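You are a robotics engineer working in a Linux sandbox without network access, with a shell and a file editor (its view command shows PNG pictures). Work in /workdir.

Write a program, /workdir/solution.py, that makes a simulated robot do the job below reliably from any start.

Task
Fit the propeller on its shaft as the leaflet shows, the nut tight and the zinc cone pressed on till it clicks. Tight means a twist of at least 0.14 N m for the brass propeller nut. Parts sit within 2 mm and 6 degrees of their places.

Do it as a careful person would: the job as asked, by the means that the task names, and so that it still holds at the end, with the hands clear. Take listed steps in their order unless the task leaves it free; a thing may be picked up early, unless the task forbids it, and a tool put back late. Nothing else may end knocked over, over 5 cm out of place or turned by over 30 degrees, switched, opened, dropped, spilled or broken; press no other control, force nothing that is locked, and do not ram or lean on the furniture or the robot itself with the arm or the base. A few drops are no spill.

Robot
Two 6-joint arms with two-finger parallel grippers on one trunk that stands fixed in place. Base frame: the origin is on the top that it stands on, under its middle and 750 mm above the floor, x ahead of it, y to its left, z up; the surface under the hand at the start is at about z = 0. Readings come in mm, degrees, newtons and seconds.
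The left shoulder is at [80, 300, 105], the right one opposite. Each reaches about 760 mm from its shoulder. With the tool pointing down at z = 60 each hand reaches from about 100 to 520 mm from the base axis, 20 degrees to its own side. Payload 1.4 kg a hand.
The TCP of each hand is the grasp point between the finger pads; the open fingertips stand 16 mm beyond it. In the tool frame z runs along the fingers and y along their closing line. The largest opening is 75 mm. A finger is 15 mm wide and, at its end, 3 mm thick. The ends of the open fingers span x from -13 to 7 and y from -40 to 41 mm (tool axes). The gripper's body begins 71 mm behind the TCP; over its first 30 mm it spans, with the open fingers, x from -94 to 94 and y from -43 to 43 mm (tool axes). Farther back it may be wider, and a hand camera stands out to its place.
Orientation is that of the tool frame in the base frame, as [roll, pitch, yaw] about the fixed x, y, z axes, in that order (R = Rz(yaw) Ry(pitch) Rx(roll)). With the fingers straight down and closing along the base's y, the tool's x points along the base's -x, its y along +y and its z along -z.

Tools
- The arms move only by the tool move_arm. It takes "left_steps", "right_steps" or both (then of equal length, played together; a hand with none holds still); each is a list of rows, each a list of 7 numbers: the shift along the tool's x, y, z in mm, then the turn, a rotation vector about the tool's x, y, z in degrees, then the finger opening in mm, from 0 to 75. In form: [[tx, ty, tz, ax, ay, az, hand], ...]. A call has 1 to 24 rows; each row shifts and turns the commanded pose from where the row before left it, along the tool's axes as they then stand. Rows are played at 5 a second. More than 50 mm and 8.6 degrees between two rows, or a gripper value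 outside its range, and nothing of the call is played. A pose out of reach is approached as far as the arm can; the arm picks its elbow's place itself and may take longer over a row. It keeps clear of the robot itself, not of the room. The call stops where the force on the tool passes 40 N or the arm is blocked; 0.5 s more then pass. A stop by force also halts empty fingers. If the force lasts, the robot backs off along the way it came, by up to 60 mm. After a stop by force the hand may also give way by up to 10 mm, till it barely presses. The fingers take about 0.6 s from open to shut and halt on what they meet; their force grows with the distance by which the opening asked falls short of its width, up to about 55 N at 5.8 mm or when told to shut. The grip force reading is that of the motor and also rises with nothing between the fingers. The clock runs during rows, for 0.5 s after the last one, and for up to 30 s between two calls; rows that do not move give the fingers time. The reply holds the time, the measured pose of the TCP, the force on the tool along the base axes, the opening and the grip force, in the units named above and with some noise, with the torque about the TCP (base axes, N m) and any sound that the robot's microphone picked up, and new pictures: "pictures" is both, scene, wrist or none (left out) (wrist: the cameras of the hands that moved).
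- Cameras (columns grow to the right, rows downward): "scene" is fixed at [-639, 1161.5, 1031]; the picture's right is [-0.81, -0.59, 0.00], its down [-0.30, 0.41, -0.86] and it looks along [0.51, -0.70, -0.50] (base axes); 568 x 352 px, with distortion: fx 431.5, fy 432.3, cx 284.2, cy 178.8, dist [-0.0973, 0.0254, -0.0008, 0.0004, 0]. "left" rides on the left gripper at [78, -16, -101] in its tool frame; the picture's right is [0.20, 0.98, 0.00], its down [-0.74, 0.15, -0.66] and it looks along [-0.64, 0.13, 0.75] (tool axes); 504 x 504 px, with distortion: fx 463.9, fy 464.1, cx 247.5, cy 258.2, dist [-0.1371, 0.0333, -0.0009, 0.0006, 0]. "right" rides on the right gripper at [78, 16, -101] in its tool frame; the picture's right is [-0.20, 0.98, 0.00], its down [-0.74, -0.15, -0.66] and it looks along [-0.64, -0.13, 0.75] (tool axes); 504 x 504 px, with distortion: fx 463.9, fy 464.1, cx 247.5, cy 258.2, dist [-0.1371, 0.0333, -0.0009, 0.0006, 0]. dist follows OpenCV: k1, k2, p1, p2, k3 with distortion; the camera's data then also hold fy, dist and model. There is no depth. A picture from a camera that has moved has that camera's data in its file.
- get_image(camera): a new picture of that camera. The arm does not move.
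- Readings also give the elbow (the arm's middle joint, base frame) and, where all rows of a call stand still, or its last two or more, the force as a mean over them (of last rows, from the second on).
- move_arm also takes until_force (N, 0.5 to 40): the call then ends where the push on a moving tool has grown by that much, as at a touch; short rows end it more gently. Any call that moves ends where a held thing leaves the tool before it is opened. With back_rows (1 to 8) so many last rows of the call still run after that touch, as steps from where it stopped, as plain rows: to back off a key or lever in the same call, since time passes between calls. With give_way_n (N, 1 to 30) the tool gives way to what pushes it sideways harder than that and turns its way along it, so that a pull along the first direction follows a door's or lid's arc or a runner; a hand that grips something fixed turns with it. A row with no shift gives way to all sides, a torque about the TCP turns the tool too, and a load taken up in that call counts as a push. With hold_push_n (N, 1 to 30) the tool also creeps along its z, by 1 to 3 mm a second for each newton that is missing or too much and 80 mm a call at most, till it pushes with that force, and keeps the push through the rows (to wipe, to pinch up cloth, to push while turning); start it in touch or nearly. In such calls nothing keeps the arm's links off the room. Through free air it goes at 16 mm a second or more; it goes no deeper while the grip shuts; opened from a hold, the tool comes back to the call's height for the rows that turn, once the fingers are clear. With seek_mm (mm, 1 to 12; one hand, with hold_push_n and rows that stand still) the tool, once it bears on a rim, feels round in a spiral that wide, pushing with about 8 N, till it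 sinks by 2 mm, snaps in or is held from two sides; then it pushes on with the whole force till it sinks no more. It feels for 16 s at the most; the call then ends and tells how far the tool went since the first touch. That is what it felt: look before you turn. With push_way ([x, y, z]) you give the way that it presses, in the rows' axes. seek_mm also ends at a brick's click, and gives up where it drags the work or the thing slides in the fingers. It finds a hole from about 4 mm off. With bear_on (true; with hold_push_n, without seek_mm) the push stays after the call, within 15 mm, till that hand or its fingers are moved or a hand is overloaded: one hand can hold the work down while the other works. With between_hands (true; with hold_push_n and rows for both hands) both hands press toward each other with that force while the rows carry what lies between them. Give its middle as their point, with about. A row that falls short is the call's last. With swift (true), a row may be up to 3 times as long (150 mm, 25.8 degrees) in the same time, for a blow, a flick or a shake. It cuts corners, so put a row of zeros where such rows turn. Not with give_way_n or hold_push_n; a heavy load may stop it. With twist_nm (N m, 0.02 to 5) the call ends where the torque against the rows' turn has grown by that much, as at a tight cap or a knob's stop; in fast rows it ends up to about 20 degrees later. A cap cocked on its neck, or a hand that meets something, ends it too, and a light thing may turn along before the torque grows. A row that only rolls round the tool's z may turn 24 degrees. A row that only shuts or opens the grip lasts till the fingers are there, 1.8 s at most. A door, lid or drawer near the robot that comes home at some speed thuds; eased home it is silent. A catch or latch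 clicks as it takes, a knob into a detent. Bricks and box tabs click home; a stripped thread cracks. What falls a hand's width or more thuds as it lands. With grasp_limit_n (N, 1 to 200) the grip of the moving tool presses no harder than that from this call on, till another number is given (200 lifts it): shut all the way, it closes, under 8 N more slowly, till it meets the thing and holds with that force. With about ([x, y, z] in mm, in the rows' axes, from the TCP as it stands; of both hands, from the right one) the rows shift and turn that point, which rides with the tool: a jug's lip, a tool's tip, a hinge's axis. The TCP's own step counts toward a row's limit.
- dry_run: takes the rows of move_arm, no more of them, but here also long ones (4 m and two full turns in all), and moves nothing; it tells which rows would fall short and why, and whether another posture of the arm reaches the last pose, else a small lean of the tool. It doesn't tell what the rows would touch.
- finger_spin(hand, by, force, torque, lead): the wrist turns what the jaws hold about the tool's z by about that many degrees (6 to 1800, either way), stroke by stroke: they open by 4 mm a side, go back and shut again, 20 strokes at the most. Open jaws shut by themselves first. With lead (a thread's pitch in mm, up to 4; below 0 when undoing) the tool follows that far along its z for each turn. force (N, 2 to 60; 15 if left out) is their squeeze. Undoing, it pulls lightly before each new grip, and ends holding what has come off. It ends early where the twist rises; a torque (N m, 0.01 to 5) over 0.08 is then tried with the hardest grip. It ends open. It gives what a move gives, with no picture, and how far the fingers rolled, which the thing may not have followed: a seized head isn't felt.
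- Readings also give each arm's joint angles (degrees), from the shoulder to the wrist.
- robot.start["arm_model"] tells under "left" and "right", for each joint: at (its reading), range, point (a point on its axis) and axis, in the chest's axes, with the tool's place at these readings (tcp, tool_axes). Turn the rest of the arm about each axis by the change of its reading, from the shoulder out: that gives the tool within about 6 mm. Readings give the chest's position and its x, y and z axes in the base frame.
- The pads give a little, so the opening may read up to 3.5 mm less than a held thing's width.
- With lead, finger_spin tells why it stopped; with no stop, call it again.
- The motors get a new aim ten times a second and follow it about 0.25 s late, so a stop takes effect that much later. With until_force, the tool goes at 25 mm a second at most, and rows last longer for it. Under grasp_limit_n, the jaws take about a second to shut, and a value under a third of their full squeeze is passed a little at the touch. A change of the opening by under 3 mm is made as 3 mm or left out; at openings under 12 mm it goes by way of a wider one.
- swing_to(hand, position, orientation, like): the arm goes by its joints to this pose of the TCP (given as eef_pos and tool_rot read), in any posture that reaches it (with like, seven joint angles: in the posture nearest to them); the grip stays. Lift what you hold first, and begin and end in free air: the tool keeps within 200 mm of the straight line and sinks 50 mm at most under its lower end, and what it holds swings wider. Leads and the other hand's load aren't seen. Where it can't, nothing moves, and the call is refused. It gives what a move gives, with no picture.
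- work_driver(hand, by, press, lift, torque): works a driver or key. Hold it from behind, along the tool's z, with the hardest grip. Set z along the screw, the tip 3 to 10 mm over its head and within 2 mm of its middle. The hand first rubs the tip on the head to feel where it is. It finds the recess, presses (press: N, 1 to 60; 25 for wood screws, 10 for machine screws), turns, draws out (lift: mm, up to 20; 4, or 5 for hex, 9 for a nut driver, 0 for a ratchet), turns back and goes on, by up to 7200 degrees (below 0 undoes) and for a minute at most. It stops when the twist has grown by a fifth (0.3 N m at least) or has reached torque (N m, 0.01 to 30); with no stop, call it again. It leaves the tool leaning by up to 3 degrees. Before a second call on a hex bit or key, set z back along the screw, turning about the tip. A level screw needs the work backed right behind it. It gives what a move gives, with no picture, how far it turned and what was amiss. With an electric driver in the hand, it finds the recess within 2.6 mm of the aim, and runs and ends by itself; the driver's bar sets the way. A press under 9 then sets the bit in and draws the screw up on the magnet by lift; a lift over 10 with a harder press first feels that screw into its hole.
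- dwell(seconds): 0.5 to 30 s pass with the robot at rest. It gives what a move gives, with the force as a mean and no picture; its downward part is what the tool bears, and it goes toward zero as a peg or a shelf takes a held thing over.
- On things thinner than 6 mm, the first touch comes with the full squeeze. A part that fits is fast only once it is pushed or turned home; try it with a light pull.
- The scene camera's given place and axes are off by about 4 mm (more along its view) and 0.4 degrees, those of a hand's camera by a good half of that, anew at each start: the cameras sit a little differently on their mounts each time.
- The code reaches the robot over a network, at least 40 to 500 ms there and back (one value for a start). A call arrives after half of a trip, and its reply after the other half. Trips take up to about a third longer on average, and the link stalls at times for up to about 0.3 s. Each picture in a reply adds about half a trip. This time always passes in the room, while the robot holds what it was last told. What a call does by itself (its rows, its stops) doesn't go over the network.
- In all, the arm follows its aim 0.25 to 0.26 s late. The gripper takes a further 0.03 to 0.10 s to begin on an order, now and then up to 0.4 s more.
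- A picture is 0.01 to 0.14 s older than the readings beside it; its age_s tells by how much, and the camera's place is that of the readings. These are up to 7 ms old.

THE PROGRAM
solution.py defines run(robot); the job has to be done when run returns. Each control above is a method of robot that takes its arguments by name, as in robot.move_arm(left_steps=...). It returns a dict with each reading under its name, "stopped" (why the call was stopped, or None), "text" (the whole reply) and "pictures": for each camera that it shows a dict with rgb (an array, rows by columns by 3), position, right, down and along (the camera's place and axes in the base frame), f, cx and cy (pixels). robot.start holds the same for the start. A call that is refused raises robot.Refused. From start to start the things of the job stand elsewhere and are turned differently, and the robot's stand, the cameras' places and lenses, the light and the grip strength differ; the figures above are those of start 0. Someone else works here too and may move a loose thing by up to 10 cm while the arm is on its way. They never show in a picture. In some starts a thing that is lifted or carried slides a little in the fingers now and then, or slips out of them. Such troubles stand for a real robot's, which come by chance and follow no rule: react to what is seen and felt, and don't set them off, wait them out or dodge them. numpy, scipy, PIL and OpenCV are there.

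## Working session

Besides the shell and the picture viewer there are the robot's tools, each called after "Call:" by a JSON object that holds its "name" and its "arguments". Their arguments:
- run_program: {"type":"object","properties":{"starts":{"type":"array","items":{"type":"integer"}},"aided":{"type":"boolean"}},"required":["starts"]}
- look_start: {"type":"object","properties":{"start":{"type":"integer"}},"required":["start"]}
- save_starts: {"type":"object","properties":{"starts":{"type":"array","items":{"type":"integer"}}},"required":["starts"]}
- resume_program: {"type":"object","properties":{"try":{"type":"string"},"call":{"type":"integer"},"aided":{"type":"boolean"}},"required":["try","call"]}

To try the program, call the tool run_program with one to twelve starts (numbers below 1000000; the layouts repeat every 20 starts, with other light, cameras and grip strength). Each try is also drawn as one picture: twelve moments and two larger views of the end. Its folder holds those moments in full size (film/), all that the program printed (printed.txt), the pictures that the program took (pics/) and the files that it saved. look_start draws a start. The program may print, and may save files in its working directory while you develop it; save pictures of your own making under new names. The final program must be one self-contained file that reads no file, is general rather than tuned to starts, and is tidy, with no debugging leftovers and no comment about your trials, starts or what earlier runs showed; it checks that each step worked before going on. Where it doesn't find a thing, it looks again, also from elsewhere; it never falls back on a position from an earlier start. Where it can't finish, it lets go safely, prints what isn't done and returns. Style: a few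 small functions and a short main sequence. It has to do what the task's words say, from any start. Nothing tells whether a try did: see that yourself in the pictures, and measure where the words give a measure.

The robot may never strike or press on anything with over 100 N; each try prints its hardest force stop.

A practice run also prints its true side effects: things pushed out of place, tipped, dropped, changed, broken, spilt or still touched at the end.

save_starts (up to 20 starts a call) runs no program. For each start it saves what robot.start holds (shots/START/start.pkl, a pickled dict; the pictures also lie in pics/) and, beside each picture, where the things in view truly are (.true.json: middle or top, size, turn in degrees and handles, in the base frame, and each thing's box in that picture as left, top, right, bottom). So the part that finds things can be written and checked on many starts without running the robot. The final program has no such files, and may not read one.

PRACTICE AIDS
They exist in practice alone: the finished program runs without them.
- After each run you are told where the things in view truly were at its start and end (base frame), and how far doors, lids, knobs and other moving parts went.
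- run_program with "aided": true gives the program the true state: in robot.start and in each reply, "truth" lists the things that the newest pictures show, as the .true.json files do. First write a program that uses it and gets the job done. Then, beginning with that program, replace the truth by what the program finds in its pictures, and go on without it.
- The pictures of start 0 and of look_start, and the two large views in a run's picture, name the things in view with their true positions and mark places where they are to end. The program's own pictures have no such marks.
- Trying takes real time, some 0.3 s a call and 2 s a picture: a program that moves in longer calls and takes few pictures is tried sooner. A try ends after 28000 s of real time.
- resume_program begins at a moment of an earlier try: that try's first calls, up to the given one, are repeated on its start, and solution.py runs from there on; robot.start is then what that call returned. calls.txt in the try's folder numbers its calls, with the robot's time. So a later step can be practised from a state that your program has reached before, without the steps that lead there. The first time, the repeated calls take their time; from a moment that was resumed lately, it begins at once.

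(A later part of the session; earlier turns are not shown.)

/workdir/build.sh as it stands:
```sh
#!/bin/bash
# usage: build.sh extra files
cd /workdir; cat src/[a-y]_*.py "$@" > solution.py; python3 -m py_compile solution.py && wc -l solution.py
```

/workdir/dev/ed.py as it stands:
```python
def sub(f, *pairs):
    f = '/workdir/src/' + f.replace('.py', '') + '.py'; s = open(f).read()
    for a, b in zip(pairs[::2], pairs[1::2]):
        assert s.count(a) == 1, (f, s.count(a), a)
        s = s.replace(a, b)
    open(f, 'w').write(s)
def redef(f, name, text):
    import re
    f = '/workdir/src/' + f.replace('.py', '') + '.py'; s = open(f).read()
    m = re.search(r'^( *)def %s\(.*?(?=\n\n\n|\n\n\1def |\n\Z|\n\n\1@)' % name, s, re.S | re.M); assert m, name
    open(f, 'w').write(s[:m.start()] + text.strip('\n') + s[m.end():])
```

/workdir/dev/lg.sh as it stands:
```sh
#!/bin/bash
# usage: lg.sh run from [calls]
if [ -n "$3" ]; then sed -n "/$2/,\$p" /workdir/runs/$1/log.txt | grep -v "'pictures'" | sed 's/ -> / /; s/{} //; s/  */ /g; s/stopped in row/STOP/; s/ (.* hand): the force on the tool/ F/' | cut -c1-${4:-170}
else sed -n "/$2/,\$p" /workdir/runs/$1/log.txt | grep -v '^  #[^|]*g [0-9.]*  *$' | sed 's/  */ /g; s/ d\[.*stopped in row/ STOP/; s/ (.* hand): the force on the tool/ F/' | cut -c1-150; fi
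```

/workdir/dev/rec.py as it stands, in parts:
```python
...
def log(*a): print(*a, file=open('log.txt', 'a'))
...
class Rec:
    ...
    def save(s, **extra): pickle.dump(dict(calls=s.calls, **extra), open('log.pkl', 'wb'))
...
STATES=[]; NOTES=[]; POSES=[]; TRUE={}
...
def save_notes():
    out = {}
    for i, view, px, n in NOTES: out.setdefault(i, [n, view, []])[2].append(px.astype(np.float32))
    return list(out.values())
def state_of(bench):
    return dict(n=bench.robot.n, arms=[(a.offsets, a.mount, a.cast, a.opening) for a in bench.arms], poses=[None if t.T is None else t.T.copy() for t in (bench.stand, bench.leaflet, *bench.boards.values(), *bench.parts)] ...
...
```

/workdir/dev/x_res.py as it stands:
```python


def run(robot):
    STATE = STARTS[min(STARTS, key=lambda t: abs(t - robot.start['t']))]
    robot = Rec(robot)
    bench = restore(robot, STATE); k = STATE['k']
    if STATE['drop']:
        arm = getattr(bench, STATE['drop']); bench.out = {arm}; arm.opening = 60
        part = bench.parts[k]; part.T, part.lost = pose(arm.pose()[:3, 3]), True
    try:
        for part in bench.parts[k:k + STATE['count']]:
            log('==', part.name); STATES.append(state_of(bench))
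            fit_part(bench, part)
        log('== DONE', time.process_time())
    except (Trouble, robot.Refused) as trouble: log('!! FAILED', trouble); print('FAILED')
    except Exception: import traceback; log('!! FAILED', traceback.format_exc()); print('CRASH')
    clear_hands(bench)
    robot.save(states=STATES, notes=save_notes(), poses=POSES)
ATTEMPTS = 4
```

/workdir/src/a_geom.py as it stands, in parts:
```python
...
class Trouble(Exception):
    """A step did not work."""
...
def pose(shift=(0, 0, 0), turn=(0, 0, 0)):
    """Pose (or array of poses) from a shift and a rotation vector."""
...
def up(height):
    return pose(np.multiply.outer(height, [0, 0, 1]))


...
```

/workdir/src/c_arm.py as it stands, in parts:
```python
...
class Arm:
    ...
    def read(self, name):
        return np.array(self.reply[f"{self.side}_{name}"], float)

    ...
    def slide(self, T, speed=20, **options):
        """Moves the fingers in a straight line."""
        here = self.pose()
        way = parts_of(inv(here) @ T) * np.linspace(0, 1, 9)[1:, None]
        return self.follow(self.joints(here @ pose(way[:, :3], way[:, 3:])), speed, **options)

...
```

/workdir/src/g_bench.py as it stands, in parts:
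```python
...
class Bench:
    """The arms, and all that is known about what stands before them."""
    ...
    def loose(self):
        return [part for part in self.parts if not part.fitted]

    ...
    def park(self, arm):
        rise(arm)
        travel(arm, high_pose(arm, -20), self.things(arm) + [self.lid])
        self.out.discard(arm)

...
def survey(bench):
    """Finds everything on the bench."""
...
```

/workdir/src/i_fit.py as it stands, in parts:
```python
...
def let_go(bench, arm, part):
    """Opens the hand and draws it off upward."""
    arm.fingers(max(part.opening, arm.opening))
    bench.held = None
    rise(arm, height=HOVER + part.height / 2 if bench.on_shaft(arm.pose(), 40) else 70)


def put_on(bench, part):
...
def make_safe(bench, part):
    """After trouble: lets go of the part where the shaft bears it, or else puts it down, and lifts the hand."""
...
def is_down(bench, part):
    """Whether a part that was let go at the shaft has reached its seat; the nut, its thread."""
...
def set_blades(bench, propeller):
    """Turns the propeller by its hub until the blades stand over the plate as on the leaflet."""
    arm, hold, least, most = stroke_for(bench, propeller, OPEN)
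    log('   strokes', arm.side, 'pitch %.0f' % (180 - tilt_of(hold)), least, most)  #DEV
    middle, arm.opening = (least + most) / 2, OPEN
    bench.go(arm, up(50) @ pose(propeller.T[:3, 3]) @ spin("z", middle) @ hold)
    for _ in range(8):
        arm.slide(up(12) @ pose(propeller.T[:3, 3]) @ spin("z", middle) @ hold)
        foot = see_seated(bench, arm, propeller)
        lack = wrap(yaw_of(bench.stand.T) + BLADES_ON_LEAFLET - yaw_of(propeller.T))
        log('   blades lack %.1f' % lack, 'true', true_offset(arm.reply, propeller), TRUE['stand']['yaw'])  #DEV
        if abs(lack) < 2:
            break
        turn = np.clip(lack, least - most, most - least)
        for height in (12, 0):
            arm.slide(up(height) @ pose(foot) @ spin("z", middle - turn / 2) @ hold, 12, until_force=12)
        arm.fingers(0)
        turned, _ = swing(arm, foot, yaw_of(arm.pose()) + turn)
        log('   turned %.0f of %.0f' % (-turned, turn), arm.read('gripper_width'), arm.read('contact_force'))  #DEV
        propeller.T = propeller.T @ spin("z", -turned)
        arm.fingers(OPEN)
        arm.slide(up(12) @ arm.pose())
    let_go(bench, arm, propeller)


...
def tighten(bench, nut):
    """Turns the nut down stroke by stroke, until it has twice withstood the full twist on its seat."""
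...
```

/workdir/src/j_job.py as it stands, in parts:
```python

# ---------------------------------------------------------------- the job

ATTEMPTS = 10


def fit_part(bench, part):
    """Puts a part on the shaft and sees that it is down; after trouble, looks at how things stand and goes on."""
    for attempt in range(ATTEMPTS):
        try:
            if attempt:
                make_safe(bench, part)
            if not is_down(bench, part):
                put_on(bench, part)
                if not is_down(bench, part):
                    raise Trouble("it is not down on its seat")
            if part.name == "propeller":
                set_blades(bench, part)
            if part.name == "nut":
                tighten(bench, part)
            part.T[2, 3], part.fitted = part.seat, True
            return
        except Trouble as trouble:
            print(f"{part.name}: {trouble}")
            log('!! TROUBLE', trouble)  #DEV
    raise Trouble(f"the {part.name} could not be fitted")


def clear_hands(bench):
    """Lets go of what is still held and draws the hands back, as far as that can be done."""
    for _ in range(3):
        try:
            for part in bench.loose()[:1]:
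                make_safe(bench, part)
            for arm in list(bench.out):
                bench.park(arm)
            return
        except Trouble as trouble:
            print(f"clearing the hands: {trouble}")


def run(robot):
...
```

```bash
cd /workdir; python3 - <<'EOF'
exec(open('/workdir/dev/ed.py').read())
sub('i_fit','''    for _ in range(8):
        arm.slide(up(12)''','''    for stroke in range(8):
        arm.slide(up(12)''','''        if abs(lack) < 2:
            break
''','''        if abs(lack) < 1.5 + stroke / 3:
            return let_go(bench, arm, propeller)
''','''        arm.slide(up(12) @ arm.pose())
    let_go(bench, arm, propeller)
''','''        arm.slide(up(12) @ arm.pose())
    raise Trouble("the blades did not come to stand as on the leaflet")
''')
open('/workdir/src/j_job.py','w').write('''

# ---------------------------------------------------------------- the job

ATTEMPTS = 10


def fit_part(bench, part):
    """Puts a part on the shaft, unless it is there already, and sees that it is down."""
    if not is_down(bench, part):
        put_on(bench, part)
        if not is_down(bench, part):
            raise Trouble("it is not down on its seat")
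    if part.name == "nut":
        tighten(bench, part)
    part.T[2, 3], part.fitted = part.seat, True


def persist(step, bench, part):
    """Does a step; after trouble, lets go and begins it anew from how things stand. False if it never works."""
    for attempt in range(ATTEMPTS):
        try:
            if attempt:
                make_safe(bench, part)
            step(bench, part)
            return True
        except Trouble as trouble:
            print(f"{part.name}: {trouble}")
            log('!! TROUBLE', trouble)  #DEV
    return False


def clear_hands(bench):
    """Lets go of what is still held and draws the hands back, as far as that can be done."""
    for _ in range(3):
        try:
            for part in bench.loose()[:1]:
                make_safe(bench, part)
            for arm in list(bench.out):
                bench.park(arm)
            return
        except Trouble as trouble:
            print(f"clearing the hands: {trouble}")


def run(robot):
    robot = Rec(robot)  #DEV
    bench = Bench(robot)
    try:
        survey(bench)
        for part in bench.parts:
            log('==', part.name)  #DEV
            STATES.append(state_of(bench))  #DEV
            if not persist(fit_part, bench, part):
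                raise Trouble(f"the {part.name} could not be fitted")
            if part.name == "propeller" and not persist(set_blades, bench, part):
                print("Not done: the blades are not turned as on the leaflet.")
        import resource; log('== DONE', time.process_time(), resource.getrusage(0).ru_maxrss // 1024, 'MB')  #DEV
    except Trouble as trouble:
        print(f"Stopped: {trouble}. Not fitted: {', '.join(part.name for part in bench.loose())}.")
        log('!! FAILED', trouble)  #DEV
    except Exception: import traceback; log('!! FAILED', traceback.format_exc()); print('CRASH')  #DEV
    clear_hands(bench)
    robot.save(states=STATES, notes=save_notes(), poses=POSES)  #DEV
''')
s=open('/workdir/dev/x_res.py').read().replace("            fit_part(bench, part)\n","            if not persist(fit_part, bench, part): raise Trouble('failed')\n            if part.name == 'propeller': persist(set_blades, bench, part)\n"); open('/workdir/dev/x_res.py','w').write(s)
EOF
./build.sh dev/rec.py
```

```text
1655 solution.py
```

Call:
{"name": "run_program", "arguments": {"starts": [135,136,137,138,139], "aided": true}}

```text
start 135: the program ran to its end; ended at 843 s after 530 calls; force stops 0; side effects: none; picture: runs/048_start135/film.png
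truly, at the start (base frame, mm): propeller shaft stand middle [178.0, 13.0, 80.0], turned 5.0 degrees; brass thrust washer middle [386.0, -114.0, 14.0], turned -117.0 degrees; white propeller middle [269.0, 266.0, 37.0], turned -90.0 degrees; orange drive sleeve middle [156.0, -185.0, 36.0], turned 61.0 degrees; steel spacer middle [373.0, -239.0, 13.0], turned 131.0 degrees; dark lock washer middle [235.0, -155.0, 18.0], turned -90.0 degrees; brass propeller nut middle [297.0, -327.0, 15.0], turned -106.0 degrees; zinc nose cone middle [296.0, -260.0, 25.0], turned 82.0 degrees; propeller board middle [265.0, 275.0, 11.0], turned -90.0 degrees; hardware board middle [265.0, -225.0, 11.0], turned -90.0 degrees; propeller leaflet middle [531.0, -6.0, 133.0], turned -89.0 degrees; used spark plug middle [210.0, -645.0, 45.0], turned -180.0 degrees; used spark plug middle [174.0, -645.0, 45.0], turned -180.0 degrees; spark plug block middle [174.0, -645.0, 15.0], turned -180.0 degrees
truly, at the end (base frame, mm): propeller shaft stand middle [178.0, 13.0, 80.0], turned 5.0 degrees; white propeller middle [187.0, 7.0, 87.0], turned 4.0 degrees; orange drive sleeve middle [178.0, 13.0, 97.0], turned 2.0 degrees; steel spacer middle [178.0, 13.0, 128.0], turned -178.0 degrees; dark lock washer middle [178.0, 12.0, 133.0], turned -47.0 degrees; brass propeller nut middle [178.0, 13.0, 140.0], turned -5.0 degrees; zinc nose cone middle [178.0, 13.0, 164.0], turned 147.0 degrees; propeller board middle [264.0, 275.0, 11.0], turned -90.0 degrees; hardware board middle [265.0, -224.0, 11.0], turned -90.0 degrees; used spark plug middle [210.0, -645.0, 45.0], turned -180.0 degrees; used spark plug middle [174.0, -645.0, 45.0], turned -180.0 degrees; spark plug block middle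 [174.0, -645.0, 15.0], turned -180.0 degrees; plug tester hood middle [418.0, -750.0, 127.0], turned to -0.0 degrees (shut 0.0, open 100.0)
truly, parts that move: spark plug tester test key slides from 0 (shut) to 2 (open) mm: -0 at the start, -0 to -0 on the way, -0 at the end; plug tester hood turns from 0 (shut) to 100 (open) degrees: -0 at the start, -0 to -0 on the way, -0 at the end
thrust washer: stopped in row 4 (right hand): the held thing left the tool; the commanded pose is now the measured one
nut: stopped in row 10 (right hand): the held thing left the tool; the commanded pose is now the measured one

start 136: the program ran to its end; ended at 781 s after 404 calls; force stops 0; side effects: none; picture: runs/048_start136/film.png
truly, at the start (base frame, mm): propeller shaft stand middle [303.0, 79.0, 80.0], turned 111.0 degrees; brass thrust washer middle [437.0, -228.0, 14.0], turned 12.0 degrees; white propeller middle [380.0, 318.0, 37.0], turned -90.0 degrees; orange drive sleeve middle [348.0, -335.0, 16.0], turned -89.0 degrees; steel spacer middle [437.0, -285.0, 13.0], turned 43.0 degrees; dark lock washer middle [285.0, -105.0, 18.0], turned -90.0 degrees; brass propeller nut middle [452.0, -75.0, 12.0], turned 154.0 degrees; zinc nose cone middle [328.0, -248.0, 25.0], turned -170.0 degrees; propeller board middle [315.0, 325.0, 11.0], turned -90.0 degrees; hardware board middle [315.0, -175.0, 11.0], turned -90.0 degrees; propeller leaflet middle [587.0, 102.0, 133.0], turned -89.0 degrees; used spark plug middle [260.0, -595.0, 45.0], turned -180.0 degrees; used spark plug middle [224.0, -595.0, 45.0], turned -180.0 degrees; spark plug block middle [224.0, -595.0, 15.0], turned -180.0 degrees; plug tester hood middle [468.0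, -700.0, 127.0], turned to -0.0 degrees (shut 0.0, open 100.0); spark plug tester middle [445.0, -700.0, 68.0], turned -90.0 degrees
truly, at the end (base frame, mm): propeller shaft stand middle [303.0, 79.0, 80.0], turned 111.0 degrees; white propeller middle [306.0, 89.0, 87.0], turned 110.0 degrees; orange drive sleeve middle [303.0, 79.0, 97.0], turned 19.0 degrees; steel spacer middle [303.0, 80.0, 128.0], turned 128.0 degrees; dark lock washer middle [303.0, 80.0, 133.0], turned -75.0 degrees; brass propeller nut middle [303.0, 79.0, 140.0], turned -72.0 degrees; zinc nose cone middle [303.0, 79.0, 164.0], turned -123.0 degrees; propeller board middle [315.0, 325.0, 11.0], turned -90.0 degrees; hardware board middle [315.0, -175.0, 11.0], turned -90.0 degrees; used spark plug middle [224.0, -595.0, 45.0], turned -180.0 degrees; used spark plug middle [260.0, -595.0, 45.0], turned -180.0 degrees; spark plug block middle [224.0, -595.0, 15.0], turned -180.0 degrees; spark plug tester test key middle [384.0, -722.0, 50.0], slid to -0.0 (shut 0.0, open 2.0); plug tester hood middle [468.0, -700.0, 127.0], turned to -0.0 degrees (shut 0.0, open 100.0)
truly, parts that move: plug tester hood turns from 0 (shut) to 100 (open) degrees: -0 at the start, -0 to -0 on the way, -0 at the end; spark plug tester test key slides from 0 (shut) to 2 (open) mm: -0 at the start, -0 to -0 on the way, -0 at the end

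start 137: the program ran to its end; ended at 847 s after 536 calls; force stops 0; side effects: none; picture: runs/048_start137/film.png
truly, at the start (base frame, mm): propeller shaft stand middle [168.0, -78.0, 80.0], turned -91.0 degrees; brass thrust washer middle [398.0, -358.0, 13.0], turned 89.0 degrees; white propeller middle [269.0, 166.0, 37.0], turned -90.0 degrees; orange drive sleeve middle [269.0, -415.0, 36.0], turned 63.0 degrees; steel spacer middle [386.0, -169.0, 4.0], turned -27.0 degrees; dark lock washer middle [235.0, -255.0, 18.0], turned -90.0 degrees; brass propeller nut middle [266.0, -337.0, 15.0], turned -105.0 degrees; zinc nose cone middle [151.0, -266.0, 25.0], turned -168.0 degrees; hardware board middle [265.0, -325.0, 11.0], turned -90.0 degrees; propeller board middle [265.0, 175.0, 11.0], turned -90.0 degrees; propeller leaflet middle [535.0, -75.0, 133.0], turned -90.0 degrees
truly, at the end (base frame, mm): propeller shaft stand middle [168.0, -78.0, 80.0], turned -91.0 degrees; white propeller middle [161.0, -86.0, 87.0], turned -93.0 degrees; orange drive sleeve middle [168.0, -78.0, 97.0], turned 176.0 degrees; dark lock washer middle [168.0, -77.0, 133.0], turned -16.0 degrees; brass propeller nut middle [168.0, -78.0, 140.0], turned 102.0 degrees; zinc nose cone middle [168.0, -78.0, 164.0], turned 162.0 degrees; hardware board middle [265.0, -325.0, 11.0], turned -90.0 degrees; propeller board middle [264.0, 176.0, 11.0], turned -90.0 degrees; used spark plug middle [210.0, -745.0, 45.0], turned -180.0 degrees; used spark plug middle [174.0, -745.0, 45.0], turned -180.0 degrees; propeller leaflet middle [535.0, -75.0, 133.0], turned -90.0 degrees; spark plug block middle [174.0, -745.0, 15.0], turned -180.0 degrees

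start 138: the program ran to its end; ended at 768 s after 399 calls; force stops 0; side effects: none; picture: runs/048_start138/film.png
truly, at the start (base frame, mm): propeller shaft stand middle [313.0, 27.0, 80.0], turned 25.0 degrees; brass thrust washer middle [451.0, -241.0, 11.0], turned 34.0 degrees; white propeller middle [374.0, 293.0, 37.0], turned -95.0 degrees; orange drive sleeve middle [326.0, -243.0, 36.0], turned -53.0 degrees; steel spacer middle [332.0, -168.0, 13.0], turned -84.0 degrees; dark lock washer middle [285.0, -155.0, 18.0], turned -90.0 degrees; brass propeller nut middle [295.0, -339.0, 15.0], turned -104.0 degrees; zinc nose cone middle [237.0, -202.0, 25.0], turned 174.0 degrees; propeller board middle [315.0, 275.0, 11.0], turned -90.0 degrees; hardware board middle [315.0, -225.0, 11.0], turned -90.0 degrees; propeller leaflet middle [585.0, 25.0, 133.0], turned -90.0 degrees; used spark plug middle [260.0, -645.0, 45.0], turned -180.0 degrees; used spark plug middle [224.0, -645.0, 45.0], turned -180.0 degrees; spark plug block middle [224.0, -645.0, 15.0], turned -180.0 degrees
truly, at the end (base frame, mm): propeller shaft stand middle [313.0, 27.0, 80.0], turned 25.0 degrees; white propeller middle [324.0, 24.0, 87.0], turned 23.0 degrees; orange drive sleeve middle [313.0, 27.0, 97.0], turned 23.0 degrees; steel spacer middle [313.0, 27.0, 128.0], turned -60.0 degrees; dark lock washer middle [313.0, 26.0, 133.0], turned -66.0 degrees; brass propeller nut middle [313.0, 27.0, 140.0], turned 40.0 degrees; zinc nose cone middle [313.0, 27.0, 164.0], turned -150.0 degrees; propeller board middle [315.0, 275.0, 11.0], turned -90.0 degrees; hardware board middle [315.0, -225.0, 11.0], turned -90.0 degrees; used spark plug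 middle [260.0, -645.0, 45.0], turned -180.0 degrees; spark plug block middle [224.0, -645.0, 15.0], turned -180.0 degrees
truly, parts that move: spark plug tester test key slides from 0 (shut) to 2 (open) mm: -0 at the start, -0 to -0 on the way, -0 at the end
thrust washer: the thrust washer is not where it was

start 139: the program ran to its end; ended at 887 s after 516 calls; force stops 0; side effects: none; picture: runs/048_start139/film.png
truly, at the start (base frame, mm): propeller shaft stand middle [195.0, -51.0, 80.0], turned -168.0 degrees; brass thrust washer middle [292.0, -237.0, 14.0], turned -75.0 degrees; white propeller middle [321.0, 234.0, 37.0], turned -3.0 degrees; orange drive sleeve middle [146.0, -214.0, 36.0], turned -92.0 degrees; steel spacer middle [383.0, -225.0, 13.0], turned -24.0 degrees; dark lock washer middle [235.0, -255.0, 18.0], turned -90.0 degrees; brass propeller nut middle [298.0, -378.0, 15.0], turned 2.0 degrees; zinc nose cone middle [374.0, -304.0, 25.0], turned -55.0 degrees; hardware board middle [265.0, -325.0, 11.0], turned -90.0 degrees; propeller board middle [265.0, 175.0, 11.0], turned -90.0 degrees; propeller leaflet middle [535.0, -75.0, 133.0], turned -90.0 degrees
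truly, at the end (base frame, mm): propeller shaft stand middle [195.0, -51.0, 80.0], turned -168.0 degrees; white propeller middle [185.0, -46.0, 87.0], turned -168.0 degrees; orange drive sleeve middle [195.0, -51.0, 97.0], turned -79.0 degrees; steel spacer middle [195.0, -51.0, 128.0], turned 20.0 degrees; dark lock washer middle [196.0, -51.0, 133.0], turned -13.0 degrees; brass propeller nut middle [195.0, -51.0, 140.0], turned 167.0 degrees; zinc nose cone middle [195.0, -51.0, 164.0], turned 8.0 degrees; hardware board middle [265.0, -325.0, 11.0], turned -90.0 degrees; propeller board middle [265.0, 175.0, 11.0], turned -90.0 degrees; used spark plug middle [210.0, -745.0, 45.0], turned -180.0 degrees; used spark plug middle [174.0, -745.0, 45.0], turned -180.0 degrees; spark plug block middle [174.0, -745.0, 15.0], turned -180.0 degrees; propeller leaflet middle [535.0, -75.0, 133.0], turned -90.0 degrees
```

```bash
cd /workdir; python3 dev/stat.py 048 -q; grep 'TROUBLE\|FAILED' runs/048_*/log.txt | cut -c1-140; for r in runs/048_*; do echo $r; grep -B2 'blades lack' $r/log.txt | grep -v '^--' | sed 's/  */ /g; s/ true.*yaw//; s/on shaft propeller//' | paste - - - | cut -c1-170; done
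```

```text
048_start135 DONE picks 2111121 overs 1111111 lowers 1111110 strokes 42 ['25', '3'] notflats 0 trouble 2 slips 2 thud 2
048_start136 DONE picks 1111111 overs 1111121 lowers 2261110 strokes 22 ['27', '5'] notflats 0 trouble 0 slips 0 thud 0
048_start137 DONE picks 1111111 overs 1111113 lowers 6121110 strokes 42 ['42', '14'] notflats 0 trouble 0 slips 0 thud 0
048_start138 DONE picks 1111111 overs 1111111 lowers 2111110 strokes 22 ['30', '6'] notflats 0 trouble 1 slips 0 thud 0
048_start139 DONE picks 1121111 overs 1111211 lowers 2211110 strokes 42 ['37', '10'] notflats 0 trouble 0 slips 0 thud 0
runs/048_start135/log.txt:!! TROUBLE stopped in row 4 (right hand): the held thing left the tool; the commanded pose is now the measured one
runs/048_start135/log.txt:!! TROUBLE stopped in row 10 (right hand): the held thing left the tool; the commanded pose is now the measured on
runs/048_start138/log.txt:!! TROUBLE the thrust washer is not where it was
runs/048_start135
 shaft [ 0. 0.6 -0.6] score 0.49	  [ 0. -0. 0. 0. -0. -0.] score 0.68 -179.0	 blades lack -175.9 -179.0 5.0
 shaft [-0. 0.3 -0.8] score 0.52	  [-0.2 -0. 0.1 0. 0.1 0.4] score 0.65 122.0	 blades lack -117.0 122.0 5.0
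 shaft [ 0.3 1.2 -0.6] score 0.41	  [-0.1 -0.1 0.1 0. 0.1 -0.4] score 0.68 62.0	 blades lack -57.5 62.0 5.0
 shaft [ 0.2 0.7 -0.9] score 0.53	  [-0. -0.1 0.2 -0.1 0.1 -0.1] score 0.68 5.0	 blades lack -0.5 5.0 5.0
runs/048_start136
 shaft [-3. 1.7 -1.1] score 0.55	  [ 0.1 -0.6 0. -0.5 -0.1 0.2] score 0.73 -140.0	 blades lack -108.6 -140.0 111.0
 shaft [-2.7 0.9 -1.1] score 0.47	  [ 0.5 0.2 0.1 0.2 -0.3 -0.1] score 0.70 111.0	 blades lack -0.3 111.0 111.0
runs/048_start137
 shaft [-0.3 -1.9 -1.5] score 0.46	  [-0.2 -0.5 0.2 -0.2 0.1 0.4] score 0.63 -140.0	 blades lack 49.7 -140.0 -91.0
 shaft [-1.2 -1.3 -0.1] score 0.32	  [ 0.6 0.1 -1.1 -0.1 0.2 0.1] score 0.53 -91.0	 blades lack 0.5 -91.0 -91.0
runs/048_start138
 shaft [ 0.1 0.4 -1. ] score 0.40	  [-0.1 -0.2 0.1 -0. -0. -0.3] score 0.60 -151.0	 blades lack 175.3 -151.0 25.0
 shaft [ 0.3 0.8 -0.8] score 0.43	  [ 0. -0. 0.1 -0.1 -0. -0. ] score 0.60 -32.0	 blades lack 56.2 -32.0 25.0
 shaft [ 0.5 0.9 -1.1] score 0.48	  [ 0.1 -0.4 0.2 -0.2 0. -0. ] score 0.62 24.0	 blades lack 0.6 24.0 25.0
runs/048_start139
 shaft [ 0.5 -1. 0. ] score 0.46	  [ 0. -0.2 0.1 -0.2 -0.2 -0.8] score 0.72 -60.0	 blades lack -107.3 -60.0 -168.0
 shaft [-1. -0.2 0. ] score 0.44	  [-0.4 -0.3 -0. -0.1 0.1 1.3] score 0.73 -166.0	 blades lack -2.1 -166.0 -168.0
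 shaft [ 0.1 -1.1 -0. ] score 0.43	  [-0.2 -0.4 -0.1 -0. -0. -0.2] score 0.75 -167.0	 blades lack -0.7 -167.0 -168.0
```

```bash
cd /workdir; dev/lg.sh 048_start136 '== sleeve' 1 200 | sed '/== spacer/q' | sed -n '/ over /,$p' | cut -c1-190 | head -40; echo; dev/lg.sh 048_start137 '== thrust' 1 200 | sed '/== prop/q' | sed -n '/ over /,$p' | cut -c1-190 | head -40
```

```text
 over [0, 0] [-0.7 0.5 92.4] true [ 3. 3. 162.4] tilt 1 yaw 21.0
 #141 t278.6 r n12 d[ 8.8 -0.6 6.6 -0. 0. 0. ] w0 {'until_force': 5} [296.6, 78.8, 215.6] F [0.4, 1.1, 1.5] M [-0.04, -0.01, -0.02] w 38.2 g 52.1 
 then [-0.7 -0.5 -8.3] true [ 2. 3. 150.4] tilt 1 yaw 22.0
 #142 t281.8 r n24 d[47.1 -3.2 35.8 0. 0. 0. ] w0 {'until_force': 6} [296.0, 79.9, 189.3] F [-0.5, -0.7, 3.0] M [-0.09, 0.12, 0.01] w 38.2 g 52.7 STOP 12 F changed by as much as was asked; t
 height 54.3 of -0.3 true [ 1. 3. 124.5] tilt 2 yaw 22.0
 #143 t286.1 r n18 d[ 4. -0.4 3. 0. 0. -0. ] w0 {'until_force': 12} [296.3, 79.0, 181.2] F [0.0, 1.5, 2.0] M [-0.06, 0.06, -0.03] w 38.2 g 52.1 
 #144 t287.6 r n19 d[37.2 -2.6 28.8 -0. -0. -0. ] w0 {'until_force': 6} [295.7, 78.6, 177.9] F [-1.0, -1.4, -0.6] M [-0.02, 0.03, 0.01] w 38.2 g 52.1 STOP 4 F changed by as much as was asked
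 height 43.0 of -0.3 true [ 1. 1. 113.5] tilt 4 yaw 22.0
 #145 t291.9 r n18 d[ 4. -0.4 3. 0. 0. -0. ] w0 {'until_force': 12} [295.7, 79.1, 172.4] F [-0.8, 1.8, 1.8] M [0.01, -0.02, -0.09] w 38.2 g 51.5 
 #146 t294.1 r n16 d[30.2 -2. 23.5 0. -0. -0. ] w0 {'until_force': 6} [295.1, 78.7, 161.5] F [-0.8, -0.5, -2.1] M [0.09, -0.13, -0.03] w 38.2 g 51.4 STOP 8 F changed by as much as was asked;
 height 26.6 of -0.3 true [ 0. 1. 96.5] tilt 3 yaw 22.0
 #147 t298.5 r n18 d[ 4. -0.4 3. 0. 0. -0. ] w0 {'until_force': 12} [295.0, 78.6, 158.2] F [-1.9, 0.2, 5.0] M [-0.05, -0.04, -0.02] w 38.2 g 51.4 
 #148 t299.9 r n10 d[19.1 -1.2 14.8 -0. 0. -0. ] w0 {'until_force': 6} [294.7, 78.7, 154.8] F [-2.2, -1.3, -0.5] M [0.15, -0.14, -0.02] w 38.2 g 51.6 STOP 3 F changed by as much as was asked
 height 19.9 of -0.3 true [ 0. 1. 90.5] tilt 3 yaw 22.0
 #149 t304.2 r n18 d[ 4. -0.4 3. 0. 0. -0. ] w0 {'until_force': 12} [295.0, 78.5, 150.5] F [-3.0, -1.3, 2.5] M [0.02, -0.1, -0.06] w 38.2 g 51.0 
 #150 t305.7 r n7 d[12.9 -0.8 10.2 -0. 0. 0. ] w0 {'until_force': 6} [294.2, 78.1, 146.1] F [-1.9, 0.3, -2.0] M [0.09, -0.15, 0.01] w 38.2 g 51.1 STOP 4 F changed by as much as was asked; th
 height 11.2 of -0.3 true [ 0. 0. 81.5] tilt 2 yaw 22.0
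 #151 t310.0 r n18 d[ 4. -0.4 3. 0. 0. -0. ] w0 {'until_force': 12} [293.9, 78.1, 141.6] F [-0.5, -0.4, 3.0] M [0.05, 0.05, -0.03] w 38.2 g 51.0 
 #152 t311.5 r n4 d[ 6. -0.4 4.7 0. 0. -0. ] w0 {'until_force': 6} [294.1, 77.7, 137.0] F [-1.8, -1.9, 3.1] M [0.05, 0.01, -0.02] w 38.2 g 51.1 
 height 2.2 of -0.3 true [ 0. 0. 72.5] tilt 2 yaw 22.0
 #153 t312.7 r n1 d[0. 0. 0. 0. 0. 0.] w56 [294.8, 79.3, 135.9] F [-0.5, -1.2, 0.3] M [-0.01, 0.05, -0.05] w 56.2 g 0.1 
 #154 t314.6 r n6 d[-66.2 4.5 -52.1 -0. 0. -0. ] w56 [294.9, 79.3, 220.3] F [-0.2, -1.8, -1.2] M [0.04, -0.01, -0.02] w 56.2 g 0.2 
 #155 t316.5 r n6 d[ 63. -5.4 -47.9 -9.8 32. -12.9] w75 [247.4, 15.8, 218.6] F [-0.8, -2.8, -1.8] M [0.01, 0.0, -0.02] w 74.9 g 0.1 
 shaft [ 0.4 -2.4 -0.5] score 0.41
 on shaft sleeve [-0.3 0.5 0.5 -0.4 -0.2 -1. ] score 0.58 true [ 0. 0. 71.5] tilt 0 yaw 21.0
== spacer

 over [0, 0] [ -0.1 -0.2 113.3] true [ 1. -1. 165.5] tilt 10 yaw 154.0
 #79 t148.2 r n11 d[ 9.2 -0.1 6.1 -0. -0. 0. ] w0 {'until_force': 5} [157.4, -74.3, 178.0] F [0.2, 0.5, 0.6] M [-0.04, 0.05, -0.01] w 36.8 g 60.4 
 then [ 0.9 0.1 -7.5] true [ 2. -1. 154.5] tilt 10 yaw 154.0
 #80 t151.5 r n24 d[49. -0.3 32.6 0. 0. 0. ] w0 {'until_force': 6} [156.5, -72.8, 149.2] F [-0.3, -2.9, 1.0] M [-0.07, 0.02, -0.02] w 36.8 g 60.0 STOP 14 F changed by as much as was asked; t
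 height 73.6 of -0.0 true [ 1. 0. 126.5] tilt 10 yaw 154.0
 #81 t153.5 r n18 d[ 4.2 -0. 2.8 -0. 0. -0. ] w0 {'until_force': 12} [157.2, -73.5, 148.3] F [-1.8, -1.8, 2.1] M [-0.03, 0.05, -0.01] w 36.8 g 59.8 STOP 7 F changed by as much as was asked; 
 #82 t154.6 r n24 d[48.8 -0.8 32.3 0. -0. 0. ] w0 {'until_force': 6} [156.3, -73.5, 147.6] F [-1.7, -2.7, 1.2] M [-0.02, -0.02, -0.03] w 36.8 g 59.6 STOP 3 F changed by as much as was asked;
 height 71.9 of -0.0 true [ 1. 0. 126.5] tilt 11 yaw 154.0
 #83 t156.8 r n18 d[ 4.2 -0.1 2.7 -0. 0. -0. ] w0 {'until_force': 12} [155.3, -73.2, 146.2] F [-1.5, -3.4, 4.2] M [-0.1, 0.07, 0.03] w 36.8 g 60.2 STOP 8 F changed by as much as was asked; t
 #84 t157.8 r n24 d[49. -0.9 32.6 0. 0. 0. ] w0 {'until_force': 6} [155.8, -73.4, 146.1] F [-2.9, -4.7, 3.7] M [-0.02, 0.01, -0.06] w 36.8 g 59.9 STOP 2 F changed by as much as was asked; th
 height 70.5 of -0.0 true [ 0. 0. 125.5] tilt 11 yaw 154.0
 #85 t162.0 r n18 d[ 4.2 -0.1 2.8 -0. 0. -0. ] w0 {'until_force': 12} [155.6, -73.4, 139.1] F [-1.5, -1.4, 0.2] M [-0.05, -0.02, -0.01] w 36.8 g 60.4 
 #86 t163.5 r n24 d[48.9 -0.9 33.3 0. -0. -0. ] w0 {'until_force': 6} [154.8, -73.1, 132.8] F [-1.3, -1.4, 2.9] M [-0.05, 0.07, 0.01] w 36.8 g 59.7 STOP 5 F changed by as much as was asked; 
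 height 57.2 of -0.0 true [ 0. 0. 110.5] tilt 10 yaw 154.0
 #87 t167.7 r n18 d[ 4.1 -0.1 2.8 -0. 0. -0. ] w0 {'until_force': 12} [155.8, -73.5, 127.0] F [-2.6, -1.0, 2.5] M [-0.07, 0.04, -0.03] w 36.8 g 59.7 
 #88 t169.1 r n21 d[43. -0.7 29.2 0. 0. 0. ] w0 {'until_force': 6} [155.4, -73.3, 122.0] F [-1.2, -1.7, -0.2] M [0.01, 0.02, -0.02] w 36.8 g 59.5 STOP 4 F changed by as much as was asked; th
 height 46.4 of -0.0 true [ 0. 0. 98.5] tilt 10 yaw 154.0
 #89 t173.3 r n18 d[ 4.1 -0.1 2.8 -0. 0. -0. ] w0 {'until_force': 12} [155.5, -73.3, 117.6] F [-2.2, -1.9, 1.1] M [-0.05, 0.0, -0.02] w 36.8 g 60.0 
 #90 t176.7 r n18 d[35.2 -0.6 23.9 0. 0. 0. ] w0 {'until_force': 6} [154.6, -73.0, 89.5] F [-0.8, -1.8, 0.4] M [-0.01, 0.0, 0.02] w 36.8 g 60.1 STOP 14 F changed by as much as was asked; the
 height 13.9 of -0.0 true [ 0. 0. 66.5] tilt 10 yaw 154.0
 #91 t179.1 r n18 d[ 4.1 -0.1 2.8 -0. 0. -0. ] w0 {'until_force': 12} [154.5, -72.7, 86.1] F [0.4, 1.7, 3.9] M [-0.66, 0.39, -0.04] w 36.8 g 60.3 STOP 9 F changed by as much as was asked (ha
 #92 t180.1 r n1 d[0. 0. 0. 0. 0. 0.] w54 [153.1, -72.3, 86.5] F [1.9, -1.0, 3.9] M [-0.49, 0.27, 0.16] w 53.8 g 0.1 
 #93 t182.3 r n8 d[-96.2 1.4 -65.5 -0. 0. 0. ] w54 [152.6, -74.0, 202.8] F [0.2, 0.0, -1.8] M [0.07, 0.0, 0.0] w 53.8 g 0.2 
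 #94 t184.3 r n7 d[ 59.9 5.1 -31.5 -2.8 40.2 -2.2] w75 [115.4, -131.6, 190.3] F [-0.5, 0.2, -0.7] M [0.0, -0.03, -0.03] w 74.8 g 0.0 
 shaft [ 0.6 -0. -0.5] score 0.57
 on shaft thrust washer [ 0.6 0.2 -2.2 0.4 -0.5 0.2] score 0.68 true [ 0. 1. 50.5] tilt 0 yaw 155.0
== propeller
```

```bash
cd /workdir; ls; ls src dev; wc -l src/*.py; cat final.sh; cat build.sh
```

```text
__pycache__
build.sh
dev
final.sh
pics
runs
shots
solution.py
src
start0
dev:
absent.py
boards.py
core.py
crop.py
drop.py
ed.py
front.py
good_046.py
kin.py
l.sh
leaf.py
lg.sh
lib0.py
lib1.py
mk.py
mont.py
moved.py
offs009.pkl
ov.py
plate.py
reach.py
rec.py
res.py
routes.py
see.py
sleeves.pkl
standfits.pkl
stat.py
state.py
t1.py
t10.py
t2.py
t3.py
t4.py
t5.py
t6.py
t7.py
t8.py
t9.py
u1.py
u10.py
u2.py
u3.py
u4.py
u4r.py
u5.py
u6.py
u7.py
u8.py
u9.py
v1.py
v2.py
v3.py
v4.py
vis.py
where.py
x_a.py
x_all.py
x_cone.py
x_nut.py
x_res.py
x_seek.py
x_self.py
x_survey.py
x_survey2.py
yaws.py

src:
a_geom.py
b_view.py
c_arm.py
d_plan.py
e_find.py
f_parts.py
g_bench.py
h_take.py
i_fit.py
j_job.py
  196 src/a_geom.py
  213 src/b_view.py
  144 src/c_arm.py
   92 src/d_plan.py
   69 src/e_find.py
  121 src/f_parts.py
  182 src/g_bench.py
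  265 src/h_take.py
  259 src/i_fit.py
   64 src/j_job.py
 1605 total
#!/bin/bash
cd /workdir; cat src/[a-y]_*.py | grep -v '#DEV$' > solution.py; python3 -m py_compile solution.py && wc -l solution.py
#!/bin/bash
# usage: build.sh extra files
cd /workdir; cat src/[a-y]_*.py "$@" > solution.py; python3 -m py_compile solution.py && wc -l solution.py
```

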